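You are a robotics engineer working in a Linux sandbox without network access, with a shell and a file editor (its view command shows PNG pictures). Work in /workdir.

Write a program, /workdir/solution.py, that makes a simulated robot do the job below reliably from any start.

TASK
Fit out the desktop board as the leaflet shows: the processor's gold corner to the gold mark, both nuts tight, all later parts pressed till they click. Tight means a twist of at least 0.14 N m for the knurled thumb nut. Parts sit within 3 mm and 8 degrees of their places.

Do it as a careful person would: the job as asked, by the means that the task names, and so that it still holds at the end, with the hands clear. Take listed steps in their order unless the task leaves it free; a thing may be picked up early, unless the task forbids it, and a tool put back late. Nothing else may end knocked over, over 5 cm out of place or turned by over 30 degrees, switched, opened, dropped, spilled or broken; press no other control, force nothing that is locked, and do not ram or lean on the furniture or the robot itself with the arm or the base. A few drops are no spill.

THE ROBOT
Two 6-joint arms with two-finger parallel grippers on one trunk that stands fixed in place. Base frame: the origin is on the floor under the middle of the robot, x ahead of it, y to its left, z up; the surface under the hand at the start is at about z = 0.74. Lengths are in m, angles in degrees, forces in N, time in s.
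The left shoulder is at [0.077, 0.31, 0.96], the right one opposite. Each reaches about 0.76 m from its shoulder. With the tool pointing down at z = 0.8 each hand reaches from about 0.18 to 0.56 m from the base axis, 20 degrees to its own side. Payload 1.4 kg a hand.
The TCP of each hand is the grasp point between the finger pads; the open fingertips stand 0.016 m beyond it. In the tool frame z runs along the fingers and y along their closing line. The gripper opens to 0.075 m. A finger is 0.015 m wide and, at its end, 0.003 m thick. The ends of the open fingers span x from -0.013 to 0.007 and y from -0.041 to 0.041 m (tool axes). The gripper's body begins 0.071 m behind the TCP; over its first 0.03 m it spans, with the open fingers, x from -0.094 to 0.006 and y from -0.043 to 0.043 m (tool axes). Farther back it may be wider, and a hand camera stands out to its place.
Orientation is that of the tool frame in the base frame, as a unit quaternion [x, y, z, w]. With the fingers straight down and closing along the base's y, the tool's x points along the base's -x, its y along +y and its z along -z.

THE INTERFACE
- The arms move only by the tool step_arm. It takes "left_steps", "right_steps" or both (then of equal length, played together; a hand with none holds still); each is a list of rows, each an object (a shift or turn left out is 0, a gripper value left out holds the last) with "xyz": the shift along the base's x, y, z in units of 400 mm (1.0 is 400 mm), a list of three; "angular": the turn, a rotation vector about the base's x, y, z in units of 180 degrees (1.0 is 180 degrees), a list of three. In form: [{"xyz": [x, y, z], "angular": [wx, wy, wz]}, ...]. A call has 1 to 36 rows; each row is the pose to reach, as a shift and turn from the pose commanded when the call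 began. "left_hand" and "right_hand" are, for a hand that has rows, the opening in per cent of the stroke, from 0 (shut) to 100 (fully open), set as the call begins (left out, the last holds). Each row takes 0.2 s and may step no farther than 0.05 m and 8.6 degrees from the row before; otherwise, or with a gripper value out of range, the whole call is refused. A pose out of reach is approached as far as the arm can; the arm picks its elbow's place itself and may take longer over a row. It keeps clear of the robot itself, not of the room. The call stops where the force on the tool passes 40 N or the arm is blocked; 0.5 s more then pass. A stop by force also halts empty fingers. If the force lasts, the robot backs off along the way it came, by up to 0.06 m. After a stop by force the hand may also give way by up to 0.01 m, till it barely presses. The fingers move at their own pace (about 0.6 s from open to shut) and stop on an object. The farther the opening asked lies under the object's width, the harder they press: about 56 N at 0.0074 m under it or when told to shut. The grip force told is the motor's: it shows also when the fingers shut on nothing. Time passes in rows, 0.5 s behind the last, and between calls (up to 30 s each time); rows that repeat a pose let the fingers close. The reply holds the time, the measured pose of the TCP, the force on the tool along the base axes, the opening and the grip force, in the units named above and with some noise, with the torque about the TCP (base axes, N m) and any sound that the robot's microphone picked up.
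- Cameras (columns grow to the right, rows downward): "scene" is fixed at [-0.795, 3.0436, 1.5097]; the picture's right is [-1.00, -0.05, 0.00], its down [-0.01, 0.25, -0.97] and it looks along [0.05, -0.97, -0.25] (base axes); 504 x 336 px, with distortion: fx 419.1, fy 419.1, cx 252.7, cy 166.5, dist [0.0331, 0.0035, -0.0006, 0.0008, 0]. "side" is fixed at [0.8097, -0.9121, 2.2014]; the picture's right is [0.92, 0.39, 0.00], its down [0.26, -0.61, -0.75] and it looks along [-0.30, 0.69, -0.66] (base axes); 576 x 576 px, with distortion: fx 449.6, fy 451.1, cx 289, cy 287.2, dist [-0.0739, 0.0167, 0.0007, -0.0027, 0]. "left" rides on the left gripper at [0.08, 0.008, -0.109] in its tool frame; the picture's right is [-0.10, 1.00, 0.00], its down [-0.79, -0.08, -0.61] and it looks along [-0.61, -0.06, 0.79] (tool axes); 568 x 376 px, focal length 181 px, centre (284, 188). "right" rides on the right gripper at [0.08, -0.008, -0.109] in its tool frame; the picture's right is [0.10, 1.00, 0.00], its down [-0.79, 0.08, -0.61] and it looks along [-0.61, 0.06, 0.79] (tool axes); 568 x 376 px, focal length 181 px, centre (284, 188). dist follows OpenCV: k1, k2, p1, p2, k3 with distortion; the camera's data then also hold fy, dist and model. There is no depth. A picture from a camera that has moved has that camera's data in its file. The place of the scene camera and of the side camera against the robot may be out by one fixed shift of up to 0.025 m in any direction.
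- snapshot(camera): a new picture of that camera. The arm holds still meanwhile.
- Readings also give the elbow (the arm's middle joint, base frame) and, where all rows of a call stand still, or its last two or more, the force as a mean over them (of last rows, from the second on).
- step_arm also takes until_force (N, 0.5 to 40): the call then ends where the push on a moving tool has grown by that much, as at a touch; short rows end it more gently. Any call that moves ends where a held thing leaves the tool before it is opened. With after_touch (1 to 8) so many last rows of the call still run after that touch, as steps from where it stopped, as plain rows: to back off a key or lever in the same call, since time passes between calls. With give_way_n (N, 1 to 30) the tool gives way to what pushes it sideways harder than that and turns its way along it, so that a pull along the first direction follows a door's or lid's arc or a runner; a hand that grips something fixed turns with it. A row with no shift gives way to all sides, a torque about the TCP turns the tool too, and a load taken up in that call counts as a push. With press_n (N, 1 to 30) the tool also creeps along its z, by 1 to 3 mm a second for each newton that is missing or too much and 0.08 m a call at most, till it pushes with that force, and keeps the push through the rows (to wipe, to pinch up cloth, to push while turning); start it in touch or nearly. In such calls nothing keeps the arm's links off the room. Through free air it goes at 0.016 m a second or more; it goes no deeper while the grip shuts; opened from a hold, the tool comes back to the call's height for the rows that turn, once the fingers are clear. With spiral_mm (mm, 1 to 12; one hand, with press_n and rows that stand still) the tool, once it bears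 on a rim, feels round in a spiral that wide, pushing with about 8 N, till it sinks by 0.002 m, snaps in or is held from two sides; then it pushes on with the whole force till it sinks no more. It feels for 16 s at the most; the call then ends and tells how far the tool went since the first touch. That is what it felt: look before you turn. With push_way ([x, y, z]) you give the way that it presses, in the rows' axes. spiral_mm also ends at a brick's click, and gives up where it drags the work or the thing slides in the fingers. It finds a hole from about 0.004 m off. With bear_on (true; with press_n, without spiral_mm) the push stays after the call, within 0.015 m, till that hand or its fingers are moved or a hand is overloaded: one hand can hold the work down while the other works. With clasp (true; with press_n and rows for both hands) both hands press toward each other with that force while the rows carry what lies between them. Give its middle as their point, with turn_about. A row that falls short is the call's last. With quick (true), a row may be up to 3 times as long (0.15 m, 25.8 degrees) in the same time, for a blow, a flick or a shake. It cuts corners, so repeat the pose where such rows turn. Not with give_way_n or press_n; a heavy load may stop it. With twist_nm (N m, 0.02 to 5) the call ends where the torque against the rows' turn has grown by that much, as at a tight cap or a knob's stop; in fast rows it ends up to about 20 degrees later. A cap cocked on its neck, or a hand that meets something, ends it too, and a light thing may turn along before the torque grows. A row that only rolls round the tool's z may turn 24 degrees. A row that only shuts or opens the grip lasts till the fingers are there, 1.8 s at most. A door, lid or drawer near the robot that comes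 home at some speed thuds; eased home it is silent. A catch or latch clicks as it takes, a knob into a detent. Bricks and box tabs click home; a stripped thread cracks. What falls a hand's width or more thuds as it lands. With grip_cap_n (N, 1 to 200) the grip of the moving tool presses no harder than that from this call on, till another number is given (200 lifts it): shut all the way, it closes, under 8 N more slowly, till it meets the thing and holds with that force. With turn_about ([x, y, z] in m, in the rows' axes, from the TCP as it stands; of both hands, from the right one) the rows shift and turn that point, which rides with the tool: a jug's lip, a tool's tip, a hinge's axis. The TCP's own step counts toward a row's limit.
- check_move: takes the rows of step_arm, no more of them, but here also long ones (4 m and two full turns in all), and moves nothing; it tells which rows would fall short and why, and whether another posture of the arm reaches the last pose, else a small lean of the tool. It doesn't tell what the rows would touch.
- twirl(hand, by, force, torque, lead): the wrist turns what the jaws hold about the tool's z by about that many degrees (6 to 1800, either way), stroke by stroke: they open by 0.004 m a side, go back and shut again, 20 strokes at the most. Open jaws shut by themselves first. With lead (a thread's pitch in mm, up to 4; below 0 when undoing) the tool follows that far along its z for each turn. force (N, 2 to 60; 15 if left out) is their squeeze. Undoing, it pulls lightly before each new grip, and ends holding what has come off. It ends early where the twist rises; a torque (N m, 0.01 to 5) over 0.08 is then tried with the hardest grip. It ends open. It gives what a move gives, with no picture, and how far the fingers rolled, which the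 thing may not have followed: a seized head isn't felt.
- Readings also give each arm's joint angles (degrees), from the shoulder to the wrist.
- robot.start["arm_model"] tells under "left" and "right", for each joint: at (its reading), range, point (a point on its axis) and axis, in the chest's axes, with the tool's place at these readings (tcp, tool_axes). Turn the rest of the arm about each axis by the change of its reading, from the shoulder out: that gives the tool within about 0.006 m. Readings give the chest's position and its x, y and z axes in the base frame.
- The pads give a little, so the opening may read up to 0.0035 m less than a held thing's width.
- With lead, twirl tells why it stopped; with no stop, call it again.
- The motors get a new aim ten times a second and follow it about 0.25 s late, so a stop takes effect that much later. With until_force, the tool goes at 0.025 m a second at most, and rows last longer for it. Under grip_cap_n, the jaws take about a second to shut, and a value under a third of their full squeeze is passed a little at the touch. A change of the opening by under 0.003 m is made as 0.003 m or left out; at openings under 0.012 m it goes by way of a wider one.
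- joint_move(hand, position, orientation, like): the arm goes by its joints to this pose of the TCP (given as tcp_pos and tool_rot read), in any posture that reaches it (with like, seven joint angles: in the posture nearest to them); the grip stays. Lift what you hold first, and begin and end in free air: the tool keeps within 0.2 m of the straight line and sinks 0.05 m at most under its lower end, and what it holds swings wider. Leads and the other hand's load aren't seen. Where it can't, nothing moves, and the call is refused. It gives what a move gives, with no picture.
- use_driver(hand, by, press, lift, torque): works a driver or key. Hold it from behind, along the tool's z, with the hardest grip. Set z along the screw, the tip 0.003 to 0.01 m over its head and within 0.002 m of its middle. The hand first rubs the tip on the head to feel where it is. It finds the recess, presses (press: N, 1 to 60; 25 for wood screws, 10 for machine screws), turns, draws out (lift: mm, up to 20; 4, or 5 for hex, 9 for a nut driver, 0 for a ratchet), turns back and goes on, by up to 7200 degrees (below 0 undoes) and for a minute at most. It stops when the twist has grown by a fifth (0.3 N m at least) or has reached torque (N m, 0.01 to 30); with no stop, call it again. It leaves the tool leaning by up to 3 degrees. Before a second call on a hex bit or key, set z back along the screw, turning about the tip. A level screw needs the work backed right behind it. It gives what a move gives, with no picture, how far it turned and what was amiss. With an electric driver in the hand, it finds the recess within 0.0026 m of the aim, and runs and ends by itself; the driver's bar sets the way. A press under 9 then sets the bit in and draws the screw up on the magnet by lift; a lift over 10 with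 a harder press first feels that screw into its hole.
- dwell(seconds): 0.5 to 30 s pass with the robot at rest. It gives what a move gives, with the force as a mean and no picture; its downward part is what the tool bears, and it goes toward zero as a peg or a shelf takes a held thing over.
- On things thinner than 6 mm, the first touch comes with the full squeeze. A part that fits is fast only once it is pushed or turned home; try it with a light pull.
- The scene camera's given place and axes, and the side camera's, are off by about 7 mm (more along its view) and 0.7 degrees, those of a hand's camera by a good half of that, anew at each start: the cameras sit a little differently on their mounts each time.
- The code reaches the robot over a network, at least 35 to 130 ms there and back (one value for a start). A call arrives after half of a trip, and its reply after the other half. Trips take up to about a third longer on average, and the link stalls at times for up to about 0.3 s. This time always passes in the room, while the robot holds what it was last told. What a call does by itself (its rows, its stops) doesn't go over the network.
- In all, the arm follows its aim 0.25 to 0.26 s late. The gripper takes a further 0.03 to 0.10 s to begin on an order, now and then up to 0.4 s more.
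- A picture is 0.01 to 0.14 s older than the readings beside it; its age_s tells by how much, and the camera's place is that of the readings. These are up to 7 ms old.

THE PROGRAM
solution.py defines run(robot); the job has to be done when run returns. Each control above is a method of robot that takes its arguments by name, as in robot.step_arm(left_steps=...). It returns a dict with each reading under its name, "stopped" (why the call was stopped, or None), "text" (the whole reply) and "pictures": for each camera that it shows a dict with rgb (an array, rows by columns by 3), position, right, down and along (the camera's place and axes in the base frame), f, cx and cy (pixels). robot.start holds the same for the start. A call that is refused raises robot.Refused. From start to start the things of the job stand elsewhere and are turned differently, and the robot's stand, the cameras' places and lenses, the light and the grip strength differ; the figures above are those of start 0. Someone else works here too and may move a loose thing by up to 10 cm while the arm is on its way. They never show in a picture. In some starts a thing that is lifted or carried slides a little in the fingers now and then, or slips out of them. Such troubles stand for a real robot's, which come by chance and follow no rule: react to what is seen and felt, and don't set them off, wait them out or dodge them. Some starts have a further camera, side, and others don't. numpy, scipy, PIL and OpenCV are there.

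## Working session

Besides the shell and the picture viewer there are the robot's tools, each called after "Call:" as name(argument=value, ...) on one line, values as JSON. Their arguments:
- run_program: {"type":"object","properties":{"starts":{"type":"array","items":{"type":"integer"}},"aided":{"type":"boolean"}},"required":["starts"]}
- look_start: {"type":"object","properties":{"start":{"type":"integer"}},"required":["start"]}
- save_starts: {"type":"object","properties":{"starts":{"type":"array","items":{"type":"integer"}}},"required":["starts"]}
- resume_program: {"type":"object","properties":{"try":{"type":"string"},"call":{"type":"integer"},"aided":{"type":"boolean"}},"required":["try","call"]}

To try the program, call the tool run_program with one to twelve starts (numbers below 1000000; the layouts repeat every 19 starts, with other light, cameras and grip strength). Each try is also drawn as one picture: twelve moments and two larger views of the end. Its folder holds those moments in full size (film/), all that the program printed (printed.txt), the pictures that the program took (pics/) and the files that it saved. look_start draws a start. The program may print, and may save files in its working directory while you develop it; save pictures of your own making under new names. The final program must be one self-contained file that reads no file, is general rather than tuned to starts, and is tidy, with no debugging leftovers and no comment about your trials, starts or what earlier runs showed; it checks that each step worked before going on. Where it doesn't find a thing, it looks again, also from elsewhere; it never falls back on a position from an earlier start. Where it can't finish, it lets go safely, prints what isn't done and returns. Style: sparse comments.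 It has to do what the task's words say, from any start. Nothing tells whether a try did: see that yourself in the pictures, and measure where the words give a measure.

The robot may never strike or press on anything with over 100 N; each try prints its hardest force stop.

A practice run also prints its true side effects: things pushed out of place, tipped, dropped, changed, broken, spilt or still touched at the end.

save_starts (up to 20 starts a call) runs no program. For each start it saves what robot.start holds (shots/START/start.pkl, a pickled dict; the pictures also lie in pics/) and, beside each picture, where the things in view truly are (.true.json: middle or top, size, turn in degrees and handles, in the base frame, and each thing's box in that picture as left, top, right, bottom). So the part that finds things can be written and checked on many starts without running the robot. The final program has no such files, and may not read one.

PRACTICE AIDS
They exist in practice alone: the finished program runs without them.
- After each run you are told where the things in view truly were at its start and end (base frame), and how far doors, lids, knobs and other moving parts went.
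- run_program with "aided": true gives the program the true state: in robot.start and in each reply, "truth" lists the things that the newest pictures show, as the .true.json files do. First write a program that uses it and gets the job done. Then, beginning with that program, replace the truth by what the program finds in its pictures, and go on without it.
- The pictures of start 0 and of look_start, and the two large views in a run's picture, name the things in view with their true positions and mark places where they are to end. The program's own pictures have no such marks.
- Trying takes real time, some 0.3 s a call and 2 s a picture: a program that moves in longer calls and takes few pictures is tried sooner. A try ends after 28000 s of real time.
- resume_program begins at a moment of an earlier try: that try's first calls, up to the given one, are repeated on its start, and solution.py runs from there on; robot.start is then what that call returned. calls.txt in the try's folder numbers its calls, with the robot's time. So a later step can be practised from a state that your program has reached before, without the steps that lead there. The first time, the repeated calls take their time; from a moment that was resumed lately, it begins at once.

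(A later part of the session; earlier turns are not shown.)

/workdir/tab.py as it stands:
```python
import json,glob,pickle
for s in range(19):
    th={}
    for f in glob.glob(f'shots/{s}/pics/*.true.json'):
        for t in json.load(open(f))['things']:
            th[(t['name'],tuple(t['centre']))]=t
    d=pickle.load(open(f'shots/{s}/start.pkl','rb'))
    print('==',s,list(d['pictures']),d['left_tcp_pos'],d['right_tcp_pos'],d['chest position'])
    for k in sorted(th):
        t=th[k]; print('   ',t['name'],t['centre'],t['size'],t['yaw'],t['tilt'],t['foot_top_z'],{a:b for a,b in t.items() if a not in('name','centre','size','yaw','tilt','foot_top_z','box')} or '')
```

View /workdir/v/a.png

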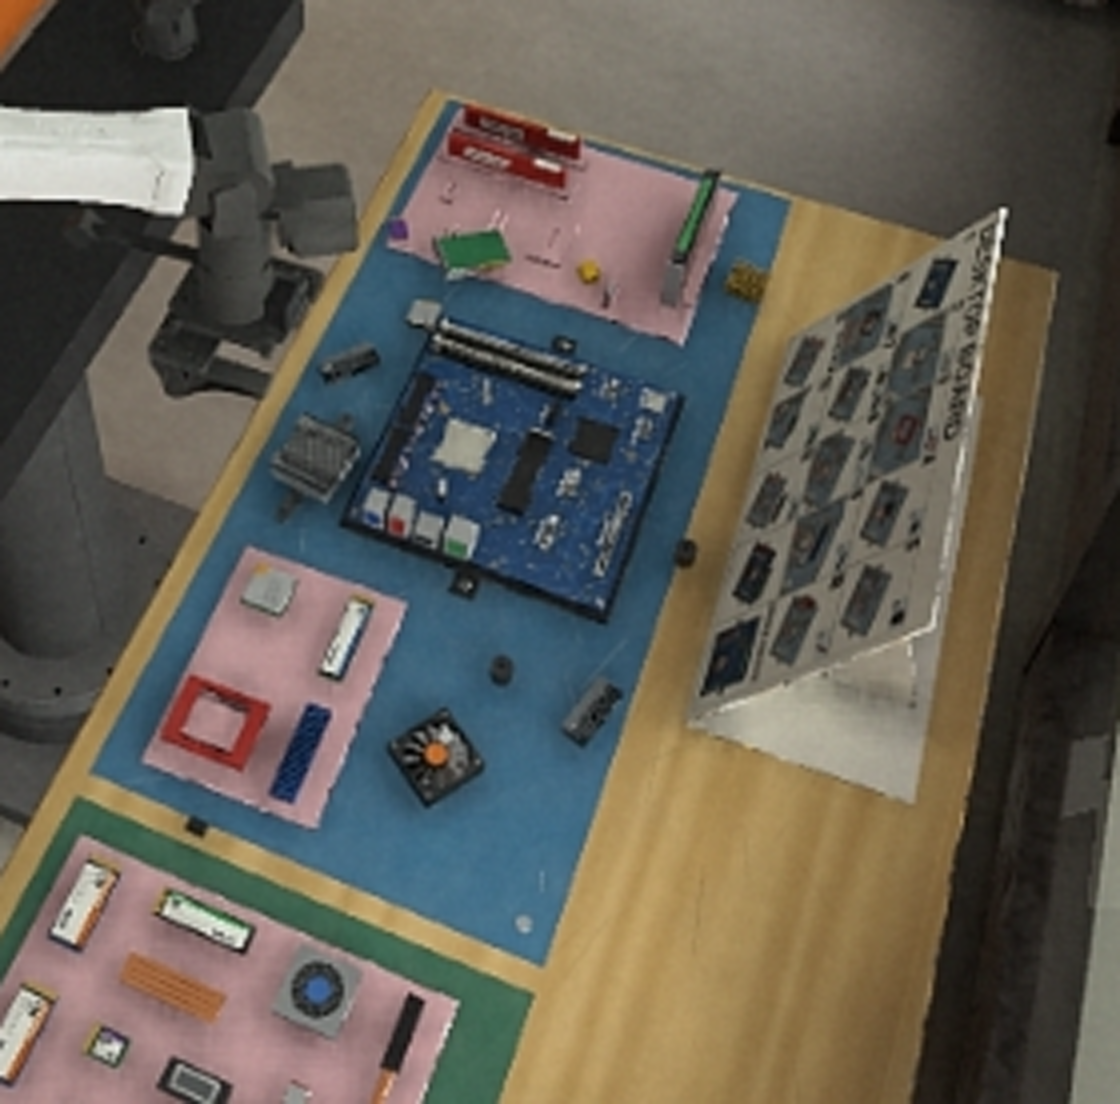

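View /workdir/v/b.png

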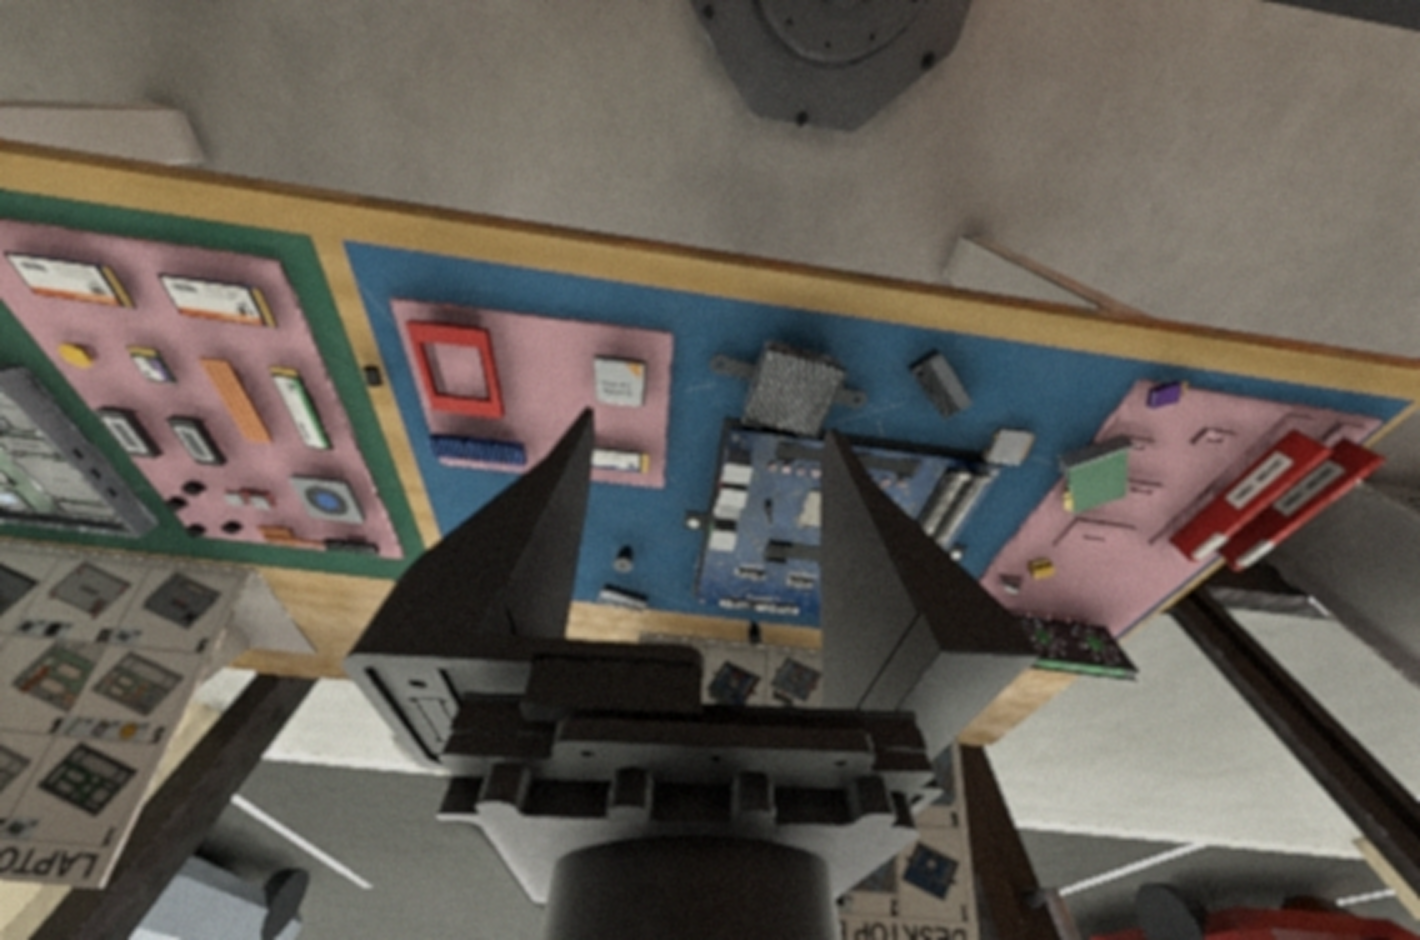

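View /workdir/v/c.png

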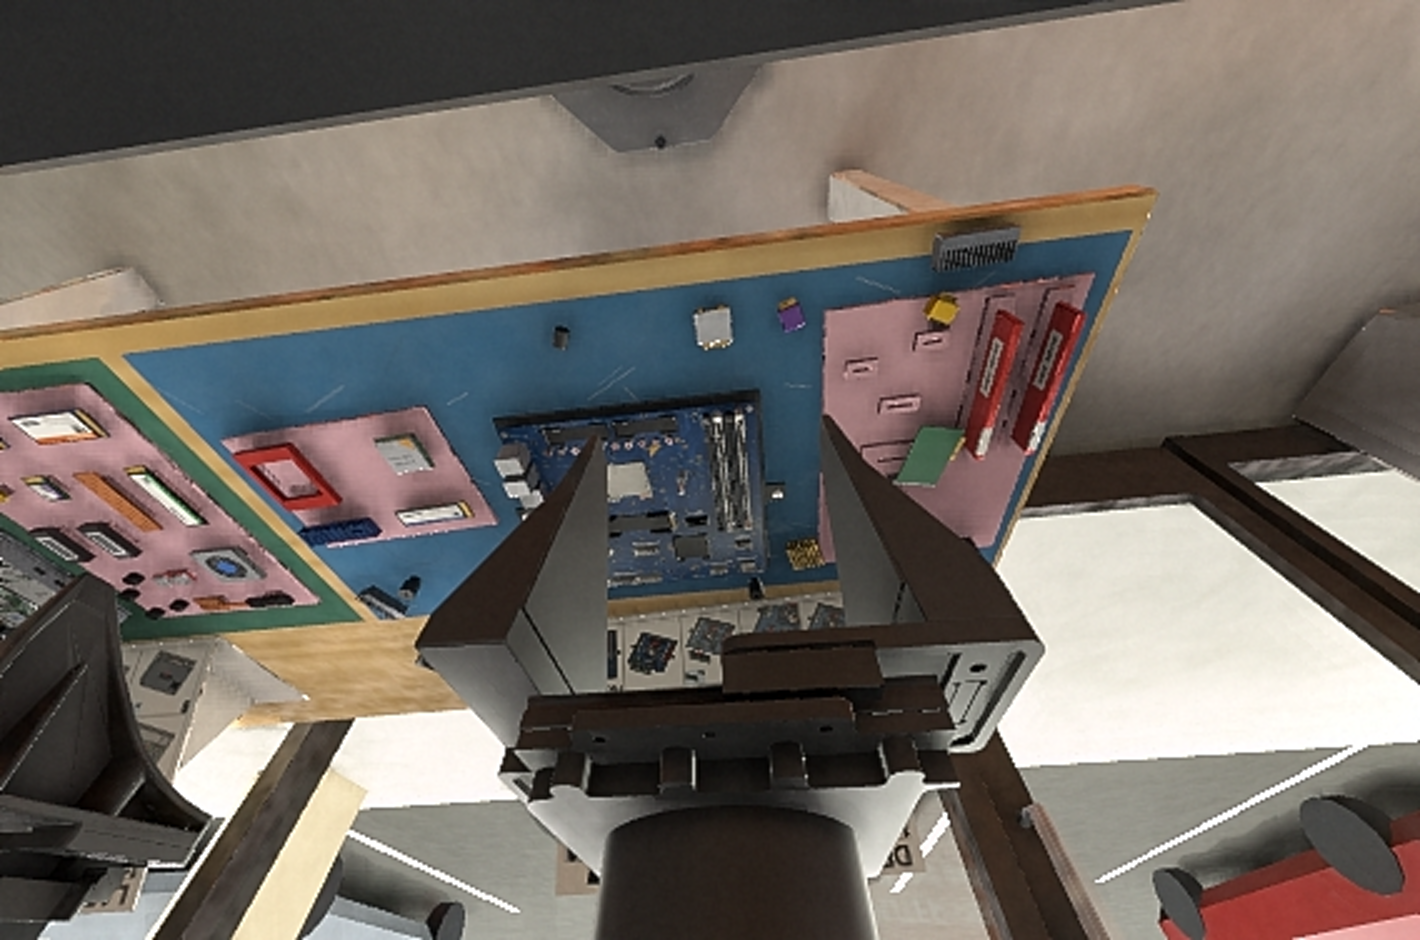

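```bash
cd /workdir && cat > t1.py <<'E'
import pickle,numpy as np,cv2
d=pickle.load(open('shots/0/start.pkl','rb'))
p=d['pictures']['side']
K=np.array([[p['f'],0,p['cx']],[0,p['fy'],p['cy']],[0,0,1]])
R=np.array([p['right'],p['down'],p['along']]).T
def ray(u,v):
    n=cv2.undistortPoints(np.array([[[u,v]]],float),K,p['dist'])[0,0]
    return R@np.r_[n,1]
def hit(u,v,z):
    r=ray(u,v);return p['position']+r*(z-p['position'][2])/r[2]
for u,v in[(692,722),(790,340),(915,800),(342,525),(605,620),(685,395),(430,325),(467,445),(500,668)]:
    print(hit(200+u/4,300+v/4,.74).round(3))
for z in(.9,.95,1.0):
  print(z,hit(433.7,457,z).round(3),hit(451,352.5,z).round(3))
E
python3 t1.py
```

```text
[ 0.8   -0.172  0.74 ]
[0.785 0.245 0.74 ]
[ 0.987 -0.166  0.74 ]
[ 0.456 -0.115  0.74 ]
[ 0.704 -0.111  0.74 ]
[0.705 0.142 0.74 ]
[0.448 0.123 0.74 ]
[0.53  0.008 0.74 ]
[ 0.635 -0.188  0.74 ]
0.9 [ 0.956 -0.108  0.9  ] [0.943 0.345 0.9  ]
0.95 [ 0.951 -0.139  0.95 ] [0.938 0.297 0.95 ]
1.0 [ 0.945 -0.17   1.   ] [0.933 0.249 1.   ]
```

```bash
cd /workdir && cat > solution.py <<'E'
import numpy as np, cv2, pickle, time
from scipy.spatial.transform import Rotation as Rot

DOWN = Rot.from_quat([0, 1, 0, 0])
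LOG = []

def ori(yaw=0, pitch=0):
    return Rot.from_euler('z', yaw, degrees=True) * Rot.from_euler('y', -pitch, degrees=True) * DOWN

class Arm:
    def __init__(s, robot, side):
        s.r, s.side = robot, side
        s.last = robot.start
        s.p = np.array(s.last[side + '_tcp_pos'])
        s.R = Rot.from_quat(s.last[side + '_tool_rot'])
    def goto(s, p, R, hand=None, step=0.04, **kw):
        d = np.array(p) - s.p
        w = (R * s.R.inv()).as_rotvec()
        n = int(max(1, np.ceil(np.linalg.norm(d) / step), np.ceil(np.degrees(np.linalg.norm(w)) / 7)))
        rows = [{'xyz': list(d * (i + 1) / n / 0.4), 'angular': list(w * (i + 1) / n / np.pi)} for i in range(n)]
        rows += [rows[-1]] * 2
        a = {s.side + '_steps': rows}
        if hand is not None: a[s.side + '_hand'] = hand
        s.last = s.r.step_arm(**a, **kw)
        s.p, s.R = np.array(p), R
        print('cmd', np.round(p, 4), R.as_quat().round(3), list(s.last.get('pictures', {})))
        print(s.last['text'])
    def snap(s):
        r = s.r.snapshot(camera=s.side)
        LOG.append(r)
        return r

def run(robot):
    print([a for a in dir(robot) if not a.startswith('_')])
    print(robot.start.get('truth'))
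    L, R = Arm(robot, 'left'), Arm(robot, 'right')
    R.goto([0.45, -0.1, 1.0], ori(10, 20))
    print(R.snap()['text'])
    for p, o in [([0.62, -0.05, 0.98], ori(10, 50)), ([0.74, -0.08, 0.95], ori(5, 55)), ([0.72, -0.08, 0.86], ori(5, 50)), ([0.72, 0.03, 0.86], ori(10, 50)), ([0.74, 0.03, 0.95], ori(10, 55))]:
        R.goto(p, o)
        R.snap()
    R.goto([0.5, -0.1, 1.0], ori(0, 0))
    R.goto([0.35, -0.3, 1.0], ori(0, 0))
    L.goto([0.45, 0.2, 1.0], ori(0, 20))
    for p, o in [([0.72, 0.15, 0.95], ori(0, 55)), ([0.76, 0.15, 0.93], ori(0, 55)), ([0.72, 0.15, 0.86], ori(0, 50))]:
        L.goto(p, o)
        L.snap()
    L.goto([0.5, 0.15, 1.0], ori(0, 0))
    pickle.dump(LOG, open('log.pkl', 'wb'))
E
```

```text
(no output)
```

Call:
run_program(starts=[0], aided=true)

```text
start 0: the program ran to its end; ended at 23 s after 22 calls; force stops 0; side effects: none; picture: runs/003_start0/film.png
truly, at the start (base frame, m): desktop processor middle [0.407, -0.19, 0.756], turned -89.0 degrees; socket frame middle [0.417, -0.317, 0.757], turned -89.0 degrees; finned cooler middle [0.392, -0.056, 0.757], turned -97.0 degrees; knurled thumb nut middle [0.735, -0.017, 0.752], turned -45.0 degrees; knurled thumb nut middle [0.62, -0.183, 0.752], turned -167.0 degrees; cooler fan middle [0.595, -0.271, 0.747], turned 56.0 degrees; red memory stick middle [0.435, 0.401, 0.763], turned -91.0 degrees; red memory stick middle [0.435, 0.355, 0.763], turned -91.0 degrees; stick drive middle [0.488, -0.204, 0.755], turned -89.0 degrees; drive heat sink middle [0.493, -0.314, 0.758], turned -89.0 degrees; long heat sink middle [0.702, -0.184, 0.747], turned 73.0 degrees; long heat sink middle [0.376, 0.062, 0.747], turned 50.0 degrees; square heat sink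 middle [0.712, 0.308, 0.747], turned 173.0 degrees; twin fan video card middle [0.647, 0.318, 0.781], turned -91.0 degrees; fast network card middle [0.44, 0.233, 0.75], turned -141.0 degrees; wireless module middle [0.422, 0.147, 0.747], turned 1.0 degrees
truly, at the end (base frame, m): desktop processor middle [0.407, -0.19, 0.756], turned -89.0 degrees; socket frame middle [0.417, -0.317, 0.757], turned -89.0 degrees; finned cooler middle [0.392, -0.056, 0.757], turned -97.0 degrees; knurled thumb nut middle [0.735, -0.017, 0.752], turned -45.0 degrees; knurled thumb nut middle [0.62, -0.183, 0.752], turned -167.0 degrees; cooler fan middle [0.595, -0.271, 0.747], turned 56.0 degrees; red memory stick middle [0.435, 0.401, 0.763], turned -91.0 degrees; red memory stick middle [0.435, 0.355, 0.763], turned -91.0 degrees; stick drive middle [0.488, -0.204, 0.755], turned -89.0 degrees; drive heat sink middle [0.493, -0.314, 0.758], turned -89.0 degrees; long heat sink middle [0.702, -0.184, 0.747], turned 73.0 degrees; long heat sink middle [0.376, 0.062, 0.747], turned 50.0 degrees; square heat sink middle [0.712, 0.308, 0.747], turned 173.0 degrees; twin fan video card middle [0.647, 0.318, 0.781], turned -91.0 degrees; fast network card middle [0.44, 0.233, 0.75], turned -141.0 degrees; wireless module middle [0.422, 0.147, 0.747], turned 1.0 degrees
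]
left_elbow: [0.317, 0.2311, 1.055]
left hand out of reach, approached as far as the arm can: row 1 (row 1: the arm is stretched; short by 0.023 m and 0.0 degrees)
right_tcp_pos: [0.2691, -0.333, 0.9311]
right_tool_rot: [0.001, 0.998, 0.008, -0.065]
right_ft_force: [5.6, 0.8, 1.2]
right_ft_torque: [0.08, 0.06, -0.04]
right_grip_width: 0.0749
right_finger_force: 0.1
right_joint angles: [-7.4, 4.6, 0.0, 112.8, 70.0, 90.0, -7.3]
right_elbow: [0.1009, -0.3052, 1.223]
left joints allow a turn about the tool's z of: [0.0, -10.0]
chest position: [-0.0, -0.0001, 0.9598]
chest axes: [[1.0, 0.0, 0.0], [0.0, 1.0, 0.0], [0.0, 0.0, 1.0]]
cmd [0.72 0.15 0.86] [0.    0.906 0.    0.423] []
t: 21.0
left_tcp_pos: [0.6762, 0.154, 0.8575]
left_tool_rot: [0.006, 0.917, 0.006, 0.4]
left_ft_force: [14.5, -2.6, -0.8]
left_mean force: [13.24, -3.18, -1.02]
left_ft_torque: [0.04, 0.13, -0.11]
left_grip_width: 0.0749
left_finger_force: 0.1
left_joint angles: [15.7, 57.8, 0.0, 56.5, 19.7, 101.8, 9.9]
left_elbow: [0.2939, 0.234, 1.1009]
right_tcp_pos: [0.2691, -0.3331, 0.9311]
right_tool_rot: [0.001, 0.998, 0.008, -0.065]
right_ft_force: [4.9, 0.2, 1.6]
right_mean force: [5.19, 0.47, 0.92]
right_ft_torque: [0.06, 0.06, -0.04]
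right_grip_width: 0.0749
right_finger_force: 0.0
right_joint angles: [-7.4, 4.6, 0.0, 112.9, 70.0, 90.0, -7.3]
right_elbow: [0.1009, -0.3052, 1.223]
left joints allow a turn about the tool's z of: [130.0, -110.0]
chest position: [-0.0, -0.0001, 0.9598]
chest axes: [[1.0, 0.0, 0.0], [0.0, 1.0, 0.0], [0.0, 0.0, 1.0]]
cmd [0.5  0.15 1.  ] [0. 1. 0. 0.] []
t: 22.9
left_tcp_pos: [0.5733, 0.1445, 0.9885]
left_tool_rot: [0.0, 0.971, -0.022, 0.239]
left_ft_force: [-7.6, 2.8, -5.0]
left_ft_torque: [-0.25, -1.13, -0.05]
left_grip_width: 0.0749
left_finger_force: 0.1
left_joint angles: [17.4, 55.8, 0.0, 21.2, 75.7, 95.7, 16.0]
left_elbow: [0.2879, 0.2289, 1.108]
left hand out of reach, approached as far as the arm can: row 6 (row 6: joint 4 at its end (1 is at the shoulder); short by 0.022 m and 4.0 degrees)
right_tcp_pos: [0.2691, -0.3332, 0.931]
right_tool_rot: [0.001, 0.998, 0.008, -0.064]
right_ft_force: [5.7, 0.7, -0.3]
right_ft_torque: [0.07, 0.02, -0.05]
right_grip_width: 0.0749
right_finger_force: 0.0
right_joint angles: [-7.4, 4.5, 0.0, 112.9, 70.0, 90.0, -7.3]
right_elbow: [0.1009, -0.3052, 1.223]
left joints allow a turn about the tool's z of: [140.0, -100.0]
chest position: [-0.0, -0.0001, 0.9598]
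chest axes: [[1.0, 0.0, 0.0], [0.0, 1.0, 0.0], [0.0, 0.0, 1.0]]
```

```bash
cd /workdir && ls -R runs/003_start0 | head -60; cat runs/003_start0/calls.txt | cut -c1-200; grep -v -e elbow -e chest -e finger_force -e grip_width runs/003_start0/printed.txt | cut -c1-250 | head -150
```

```text
runs/003_start0:
calls.txt
film
film.png
log.pkl
pics
printed.txt
solution.py

runs/003_start0/film:
00_0s.png
01_0s.png
02_5s.png
03_5s.png
04_5s.png
05_11s.png
06_11s.png
07_19s.png
08_19s.png
09_19s.png
10_23s.png
11_23s.png

runs/003_start0/pics:
000_left.json
000_left.png
000_right.json
000_right.png
000_scene.json
000_scene.png
000_side.json
000_side.png
002_right.json
002_right.png
004_right.json
004_right.png
006_right.json
006_right.png
009_right.json
009_right.png
011_right.json
011_right.png
013_right.json
013_right.png
020_left.json
020_left.png
022_left.json
022_left.png
024_left.json
024_left.png
1 1.8 s step_arm
2 1.8 s snapshot
3 3.8 s step_arm
4 3.8 s snapshot
5 5.0 s step_arm
6 5.0 s snapshot
7 6.8 s step_arm
8 6.8 s snapshot
9 7.9 s step_arm
10 7.9 s snapshot
11 8.7 s step_arm
12 8.7 s snapshot
13 11.3 s step_arm
14 13.6 s step_arm
15 16.2 s step_arm
16 18.5 s step_arm
17 18.6 s snapshot
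18 19.3 s step_arm
19 19.4 s snapshot
20 21.0 s step_arm
21 21.1 s snapshot
22 22.9 s step_arm
['Refused', 'start']
[{'name': 'desktop processor', 'centre': [0.407, -0.19, 0.756], 'size': [0.04, 0.04, 0.007], 'yaw': -89.0, 'tilt': 0, 'foot_top_z': [0.753, 0.76]}, {'name': 'socket frame', 'centre': [0.417, -0.317, 0.757], 'size': [0.058, 0.074, 0.008], 'yaw': -89.0
cmd [ 0.45 -0.1   1.  ] [-0.086  0.981  0.015  0.173] []
t: 1.8
left_tcp_pos: [0.2645, 0.4535, 0.9926]
left_tool_rot: [-0.006, 1.0, 0.002, -0.01]
left_ft_force: [0.3, -0.6, 0.3]
left_mean force: [0.12, -0.02, -0.18]
left_ft_torque: [-0.02, -0.01, 0.02]
left_joint angles: [-31.4, 5.2, 0.0, 96.5, 79.1, 90.7, -30.7]
right_tcp_pos: [0.4436, -0.0997, 1.0037]
right_tool_rot: [-0.084, 0.982, 0.019, 0.167]
right_ft_force: [-6.0, -2.1, -2.4]
right_mean force: [-6.99, -2.97, -2.98]
right_ft_torque: [0.04, 0.13, -0.02]
right_joint angles: [27.9, 29.3, 0.0, 61.9, 70.1, 95.4, 17.3]
right joints allow a turn about the tool's z of: [100.0, -140.0]
taken
cmd [ 0.62 -0.05  0.98] [-0.079  0.903  0.037  0.421] []
t: 3.8
left_tcp_pos: [0.2645, 0.4535, 0.9926]
left_tool_rot: [-0.006, 1.0, 0.002, -0.01]
left_ft_force: [0.6, -0.8, 0.4]
left_mean force: [0.01, 0.4, -0.18]
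left_ft_torque: [-0.01, 0.01, 0.01]
left_joint angles: [-31.4, 5.2, 0.0, 96.5, 79.1, 90.7, -30.7]
right_tcp_pos: [0.6107, -0.0471, 0.9784]
right_tool_rot: [-0.081, 0.907, 0.041, 0.411]
right_ft_force: [-9.4, -3.7, -3.2]
right_mean force: [-10.03, -4.7, -3.07]
right_ft_torque: [0.02, 0.16, -0.01]
right_joint angles: [27.2, 45.2, 0.0, 52.8, 34.3, 102.2, 11.5]
right joints allow a turn about the tool's z of: [100.0, -130.0]
cmd [ 0.74 -0.08  0.95] [-0.039  0.886  0.02   0.461] []
t: 5.0
left_tcp_pos: [0.2645, 0.4535, 0.9926]
left_tool_rot: [-0.006, 1.0, 0.002, -0.01]
left_ft_force: [-0.9, 0.2, 0.7]
left_ft_torque: [-0.01, 0.03, 0.02]
left_joint angles: [-31.4, 5.2, 0.0, 96.5, 79.1, 90.7, -30.7]
right_tcp_pos: [0.6814, -0.0616, 0.9743]
right_tool_rot: [-0.054, 0.888, 0.038, 0.456]
right_ft_force: [-7.4, -2.9, -0.2]
right_ft_torque: [0.13, -0.1, -0.01]
right_joint angles: [23.4, 65.2, 0.0, 20.1, 41.2, 102.2, 10.2]
right hand out of reach, approached as far as the arm can: row 3 (row 3: the arm is stretched; short by 0.032 m and 2.0 degrees)
right joints allow a turn about the tool's z of: [110.0, 0.0]
cmd [ 0.72 -0.08  0.86] [-0.04   0.905  0.018  0.422] []
t: 6.8
left_tcp_pos: [0.2645, 0.4535, 0.9926]
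left_tool_rot: [-0.006, 1.0, 0.002, -0.01]
left_ft_force: [-0.4, 0.4, -0.3]
left_mean force: [0.18, -0.06, -0.07]
left_ft_torque: [-0.01, -0.02, 0.01]
left_joint angles: [-31.4, 5.2, 0.0, 96.5, 79.1, 90.7, -30.7]
right_tcp_pos: [0.6567, -0.0679, 0.8578]
right_tool_rot: [-0.062, 0.92, 0.018, 0.387]
right_ft_force: [12.9, 5.1, -0.5]
right_mean force: [13.01, 5.74, -0.69]
right_ft_torque: [-0.09, 0.11, -0.02]
right_joint angles: [23.7, 61.9, 0.0, 47.6, 26.1, 102.2, 11.0]
right joints allow a turn about the tool's z of: [100.0, -130.0]
cmd [0.72 0.03 0.86] [-0.079  0.903  0.037  0.421] []
t: 7.9
left_tcp_pos: [0.2645, 0.4536, 0.9926]
left_tool_rot: [-0.006, 1.0, 0.002, -0.01]
left_ft_force: [-0.2, -0.5, -0.1]
left_ft_torque: [0.03, 0.01, 0.01]
left_joint angles: [-31.4, 5.2, 0.0, 96.5, 79.1, 90.7, -30.7]
right_tcp_pos: [0.6647, 0.0024, 0.892]
right_tool_rot: [-0.083, 0.899, 0.053, 0.426]
right_ft_force: [-6.3, -2.9, -0.3]
right_ft_torque: [0.06, -0.07, 0.07]
right_joint angles: [28.9, 74.0, 0.0, 19.2, 37.2, 102.8, 12.5]
right hand out of reach, approached as far as the arm can: row 2 (row 2: the arm is stretched; short by 0.013 m and 1.0 degrees)
right joints allow a turn about the tool's z of: [100.0, 0.0]
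cmd [0.74 0.03 0.95] [-0.077  0.884  0.04   0.46 ] []
t: 8.7
left_tcp_pos: [0.2645, 0.4535, 0.9926]
left_tool_rot: [-0.006, 1.0, 0.002, -0.01]
left_ft_force: [-0.4, 0.0, 0.1]
left_ft_torque: [-0.01, 0.01, 0.01]
left_joint angles: [-31.4, 5.2, 0.0, 96.5, 79.1, 90.7, -30.7]
right_tcp_pos: [0.6533, -0.0049, 0.8649]
right_tool_rot: [-0.089, 0.916, 0.036, 0.389]
right_ft_force: [1.4, 1.9, -2.9]
right_ft_torque: [-0.03, 0.08, 0.05]
right_joint angles: [28.9, 77.7, 0.0, 15.0, 42.7, 102.9, 12.5]
right hand out of reach, approached as far as the arm can: row 1 (row 1: the arm is stretched; short by 0.022 m and 1.0 degrees)
right joints allow a turn about the tool's z of: [10.0, 0.0]
cmd [ 0.5 -0.1  1. ] [0. 1. 0. 0.] []
t: 11.3
left_tcp_pos: [0.2645, 0.4535, 0.9926]
left_tool_rot: [-0.006, 1.0, 0.002, -0.01]
left_ft_force: [0.1, 0.5, -0.6]
left_mean force: [0.1, -0.09, -0.16]
left_ft_torque: [0.01, 0.01, 0.0]
left_joint angles: [-31.4, 5.2, 0.0, 96.5, 79.1, 90.7, -30.7]
right_tcp_pos: [0.423, -0.1318, 0.9226]
right_tool_rot: [-0.007, 0.998, -0.001, -0.057]
right_ft_force: [10.7, 5.0, 2.1]
right_mean force: [9.94, 4.45, 1.14]
right_ft_torque: [-0.04, -0.11, 0.08]
right_joint angles: [21.7, 47.5, 0.0, 52.2, 86.5, 87.8, 20.8]
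right joints allow a turn about the tool's z of: [100.0, -140.0]
cmd [ 0.35 -0.3   1.  ] [0. 1. 0. 0.] []
t: 13.6
left_tcp_pos: [0.2645, 0.4535, 0.9926]
left_tool_rot: [-0.006, 1.0, 0.002, -0.01]
left_ft_force: [-0.5, 0.5, 0.9]
left_mean force: [0.23, -0.38, -0.29]
left_ft_torque: [0.01, -0.02, 0.01]
left_joint angles: [-31.4, 5.2, 0.0, 96.5, 79.1, 90.7, -30.7]
right_tcp_pos: [0.2693, -0.3328, 0.9313]
right_tool_rot: [0.002, 0.998, 0.008, -0.065]
right_ft_force: [5.6, 0.5, 1.4]
right_mean force: [5.19, 0.06, 0.96]
right_ft_torque: [0.01, 0.08, -0.05]
right_joint angles: [-7.4, 4.6, 0.0, 112.7, 70.1, 90.0, -7.1]
right joints allow a turn about the tool's z of: [130.0, -110.0]
cmd [0.45 0.2  1.  ] [0.    0.985 0.    0.174] []
t: 16.2
left_tcp_pos: [0.4431, 0.2007, 1.0007]
left_tool_rot: [0.007, 0.986, -0.004, 0.166]
left_ft_force: [-6.9, 1.6, -4.0]
left_mean force: [-7.12, 2.26, -3.55]
left_ft_torque: [-0.01, 0.05, -0.1]
left_joint angles: [14.9, 19.8, 0.0, 76.2, 65.3, 94.3, 13.4]
right_tcp_pos: [0.2693, -0.333, 0.9312]
right_tool_rot: [0.001, 0.998, 0.008, -0.065]
right_ft_force: [5.8, -0.2, 1.3]
right_mean force: [5.52, 0.57, 1.06]
right_ft_torque: [0.05, 0.07, -0.06]
right_joint angles: [-7.4, 4.6, 0.0, 112.8, 70.1, 90.0, -7.3]
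left joints allow a turn about the tool's z of: [140.0, -100.0]
cmd [0.72 0.15 0.95] [0.    0.887 0.    0.462] []
t: 18.5
left_tcp_pos: [0.7232, 0.1497, 0.9685]
left_tool_rot: [-0.008, 0.878, -0.013, 0.479]
left_ft_force: [-4.2, 1.5, 1.3]
left_mean force: [-6.76, 2.47, -0.23]
left_ft_torque: [-0.14, -0.1, -0.06]
left_joint angles: [15.0, 68.2, 0.0, 17.4, 37.9, 101.8, 9.8]
right_tcp_pos: [0.2692, -0.333, 0.9312]
right_tool_rot: [0.001, 0.998, 0.008, -0.065]
right_ft_force: [4.7, 0.4, 1.5]
right_mean force: [5.25, 0.66, 1.46]
right_ft_torque: [0.05, 0.04, -0.02]
right_joint angles: [-7.4, 4.6, 0.0, 112.8, 70.0, 90.0, -7.3]
left joints allow a turn about the tool's z of: [0.0, -10.0]
```

View /workdir/runs/003_start0/film.png

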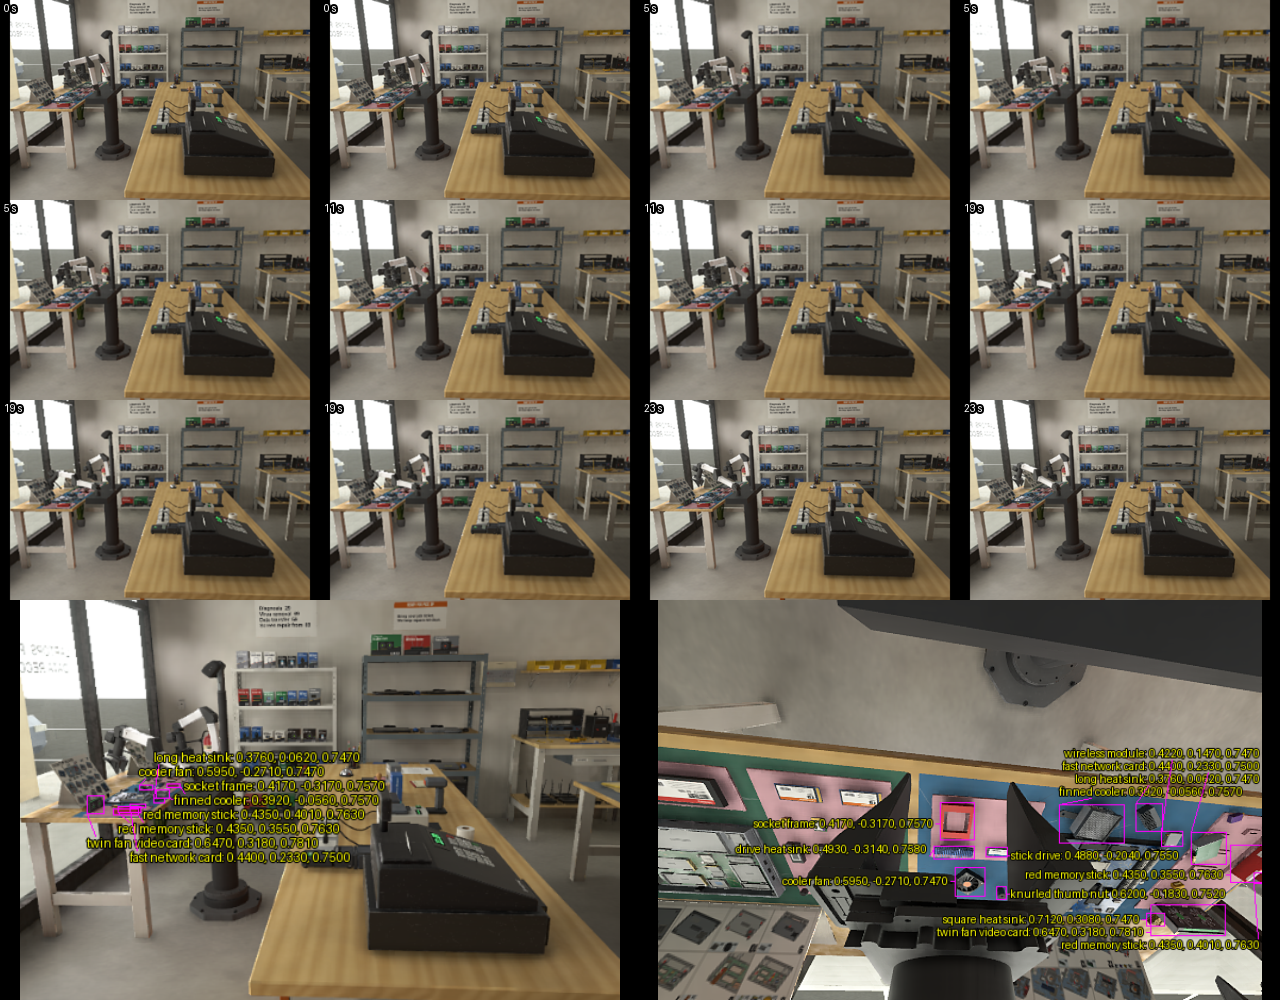

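```bash
cd /workdir && cat > t2.py <<'E'
import cv2,sys
for n in ['020_left','022_left','024_left','006_right','009_right']:
    im=cv2.imread(f'runs/003_start0/pics/{n}.png')[::-1,::-1]
    cv2.imwrite(f'v/{n}.png',cv2.resize(im,None,fx=3,fy=3,interpolation=cv2.INTER_CUBIC))
E
python3 t2.py
```

```text
(no output)
```

View /workdir/v/020_left.png

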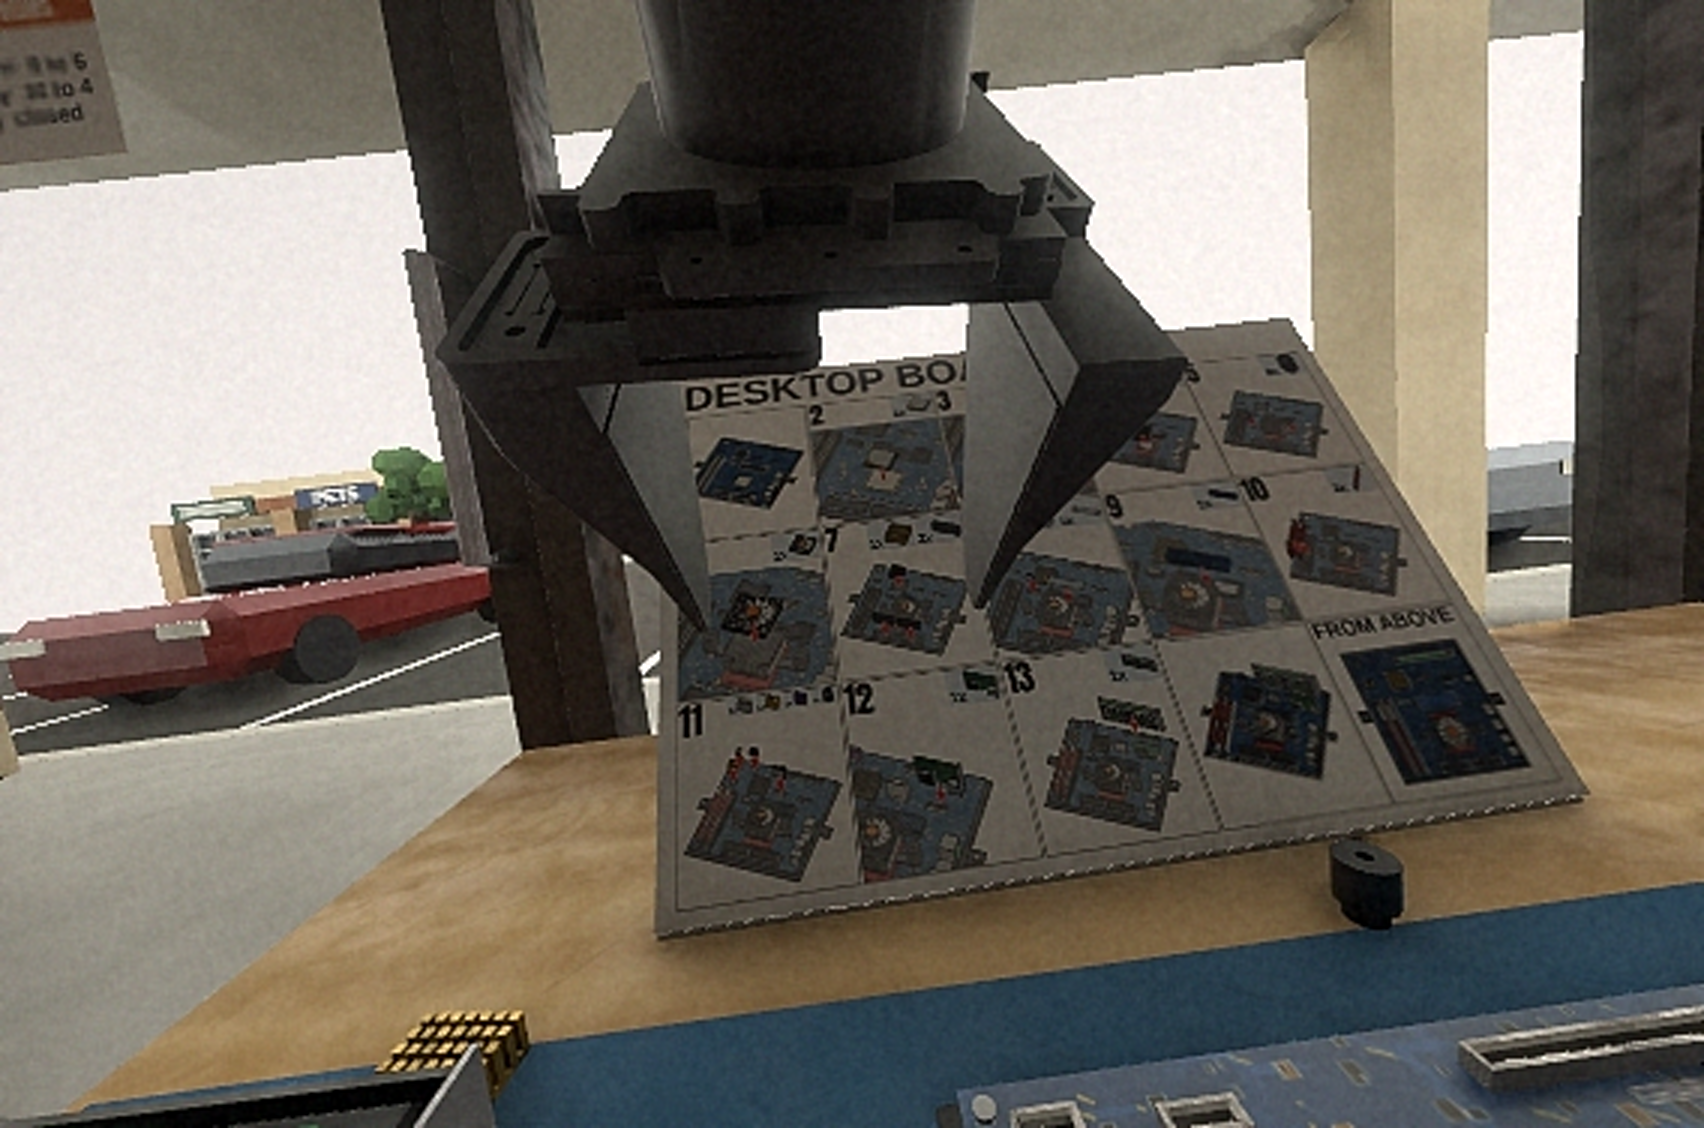

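View /workdir/v/024_left.png

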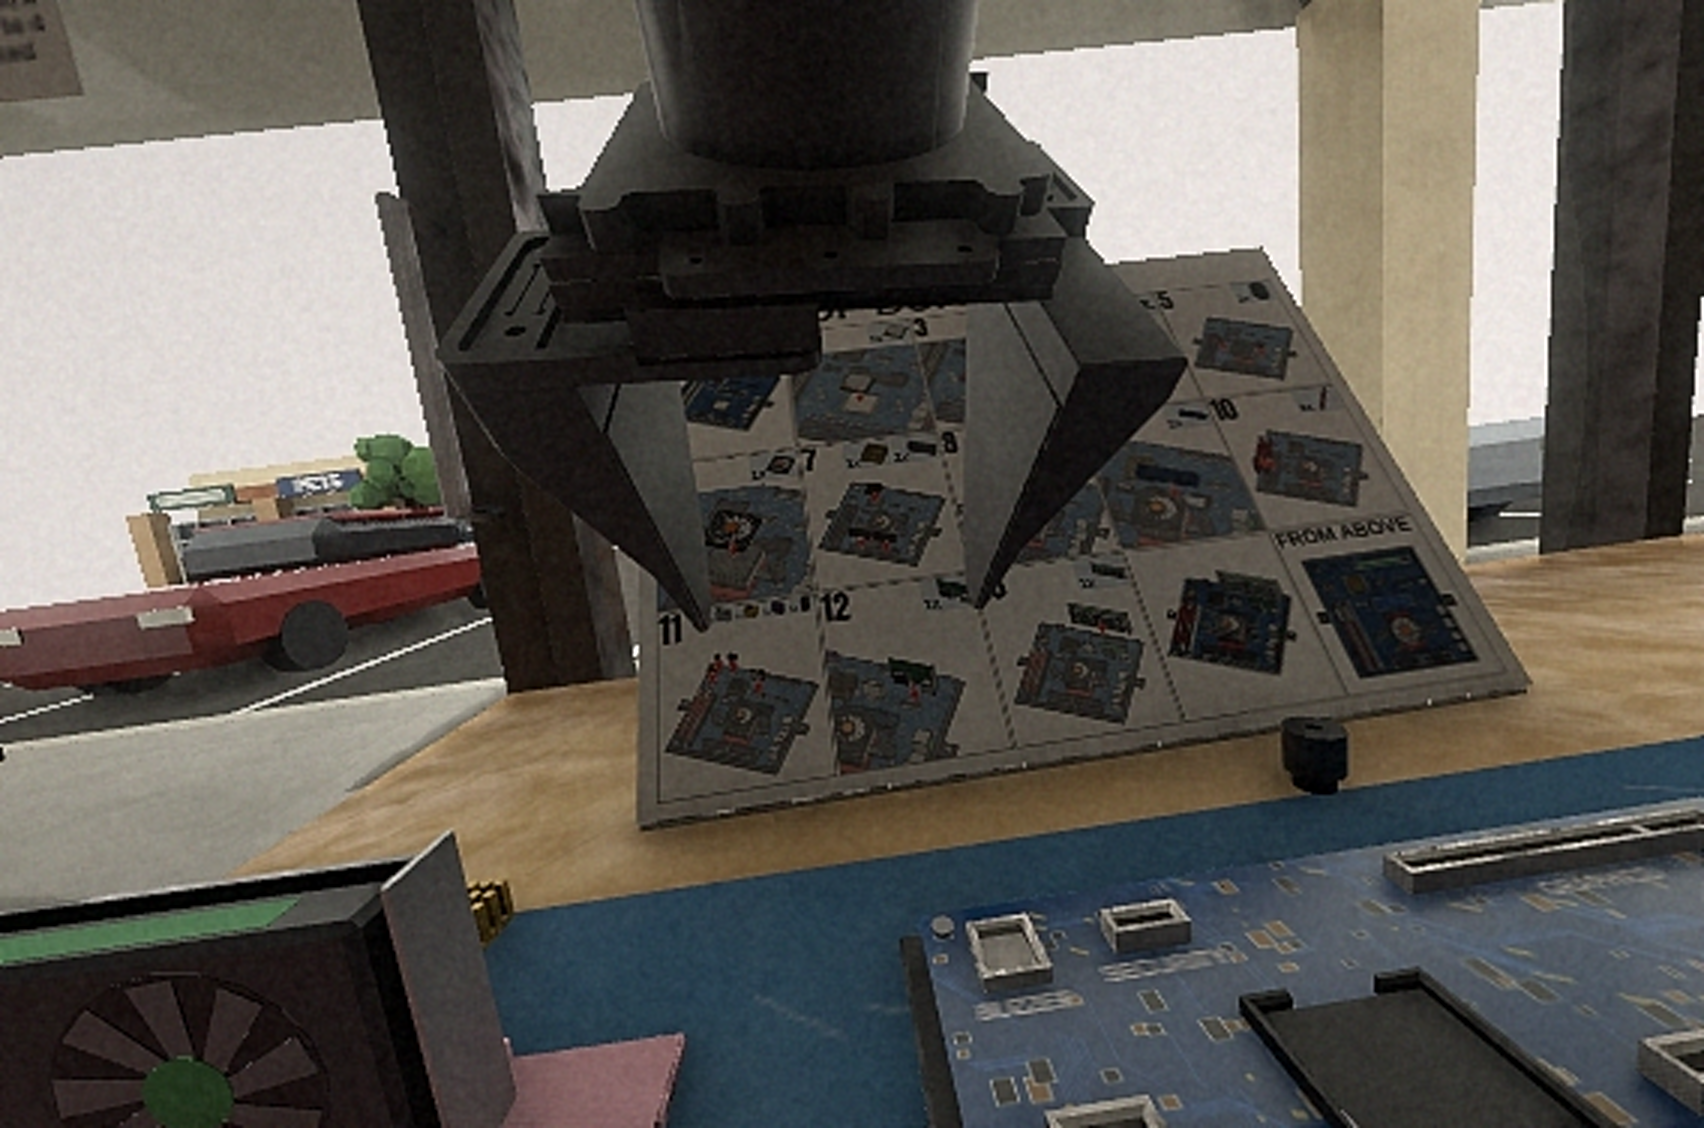

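```bash
cd /workdir
cat > t3.py <<'E'
import pickle,numpy as np
from scipy.spatial.transform import Rotation as Rot
np.set_printoptions(precision=4,suppress=True,linewidth=150)
for s in (0,1,2,3,4,5):
  d=pickle.load(open(f'shots/{s}/start.pkl','rb'))
  for side in('left','right'):
    m=d['arm_model'][side]
    at=np.radians(m['at']);P=np.array(m['point']);A=np.array(m['axis']);tcp=np.array(m['tcp']);T=np.array(m['tool_axes']).T
    q0=np.radians([0,0,0,90,0,90,0])
    for j in range(7):
        if j==2: continue
        R=Rot.from_rotvec(A[j]/np.linalg.norm(A[j])*(q0[j]-at[j])).as_matrix()
        P[j+1:]=(P[j+1:]-P[j])@R.T+P[j];A[j+1:]=A[j+1:]@R.T;tcp=R@(tcp-P[j])+P[j];T=R@T
    if s<1: print(side);print(np.c_[P,A]);print(T)
    print(tcp,P[3],P[4],P[5],P[6])
E
python3 t3.py
```

```text
left
[[ 0.06    0.3    -0.0409  0.      0.     -1.    ]
 [ 0.08    0.3     0.      0.0001  1.      0.    ]
 [ 0.08    0.3     0.      0.      0.      0.    ]
 [ 0.08    0.3     0.264   0.0001  1.     -0.    ]
 [ 0.3249  0.3     0.3241  0.0001  1.     -0.    ]
 [ 0.399   0.3     0.3636 -0.0001  0.0001  1.    ]
 [ 0.4343  0.3     0.3241 -1.      0.0001 -0.0002]]
[[ 0.0002  0.0001  1.    ]
 [ 0.0001  1.     -0.0001]
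 [-1.      0.      0.0002]]
[0.5653 0.2999 0.2801] [0.08  0.3   0.264] [0.3249 0.3    0.3241] [0.399  0.3    0.3636] [0.4343 0.3    0.3241]
right
[[ 0.06   -0.3    -0.0409  0.      0.      1.    ]
 [ 0.08   -0.3     0.      0.      1.      0.    ]
 [ 0.08   -0.3     0.      0.      0.      0.    ]
 [ 0.08   -0.2999  0.264   0.      1.     -0.    ]
 [ 0.325  -0.3     0.3241  0.      1.     -0.    ]
 [ 0.3991 -0.3     0.3635  0.     -0.     -1.    ]
 [ 0.4343 -0.3     0.324   1.     -0.     -0.    ]]
[[ 0.0001  0.      1.    ]
 [ 0.0001  1.     -0.    ]
 [-1.     -0.     -0.    ]]
[ 0.5653 -0.3     0.2801] [ 0.08   -0.2999  0.264 ] [ 0.325  -0.3     0.3241] [ 0.3991 -0.3     0.3635] [ 0.4343 -0.3     0.324 ]
[0.5653 0.3    0.28  ] [0.08  0.3   0.264] [0.325 0.3   0.324] [0.3989 0.3    0.3635] [0.4343 0.3    0.324 ]
[ 0.5653 -0.3     0.2799] [ 0.08  -0.3    0.264] [ 0.325  -0.2999  0.324 ] [ 0.399  -0.3     0.3634] [ 0.4343 -0.3     0.3239]
[0.5653 0.3    0.28  ] [0.08  0.3   0.264] [0.325 0.3   0.324] [0.399  0.2999 0.3635] [0.4343 0.3    0.324 ]
[ 0.5654 -0.3     0.2799] [ 0.08  -0.3    0.264] [ 0.325 -0.3    0.324] [ 0.3991 -0.3     0.3634] [ 0.4343 -0.3     0.3239]
[0.5653 0.3    0.2799] [0.08   0.3    0.2639] [0.3251 0.3    0.3239] [0.3991 0.3001 0.3634] [0.4344 0.3    0.3239]
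[ 0.5653 -0.3     0.28  ] [ 0.0801 -0.2999  0.264 ] [ 0.325 -0.3    0.324] [ 0.399  -0.3     0.3635] [ 0.4343 -0.3     0.324 ]
[0.5653 0.3    0.28  ] [0.08   0.2999 0.264 ] [0.325 0.3   0.324] [0.399  0.3    0.3635] [0.4343 0.3    0.324 ]
[ 0.5652 -0.3001  0.2801] [ 0.08  -0.3    0.264] [ 0.3249 -0.3     0.324 ] [ 0.3989 -0.3     0.3635] [ 0.4342 -0.3     0.3241]
[0.5652 0.3    0.2801] [0.08  0.3   0.264] [0.325  0.2999 0.324 ] [0.399  0.3    0.3636] [0.4343 0.3    0.3241]
[ 0.5653 -0.3     0.28  ] [ 0.08   -0.2999  0.264 ] [ 0.325  -0.2999  0.324 ] [ 0.399  -0.3     0.3635] [ 0.4343 -0.3     0.3241]
```

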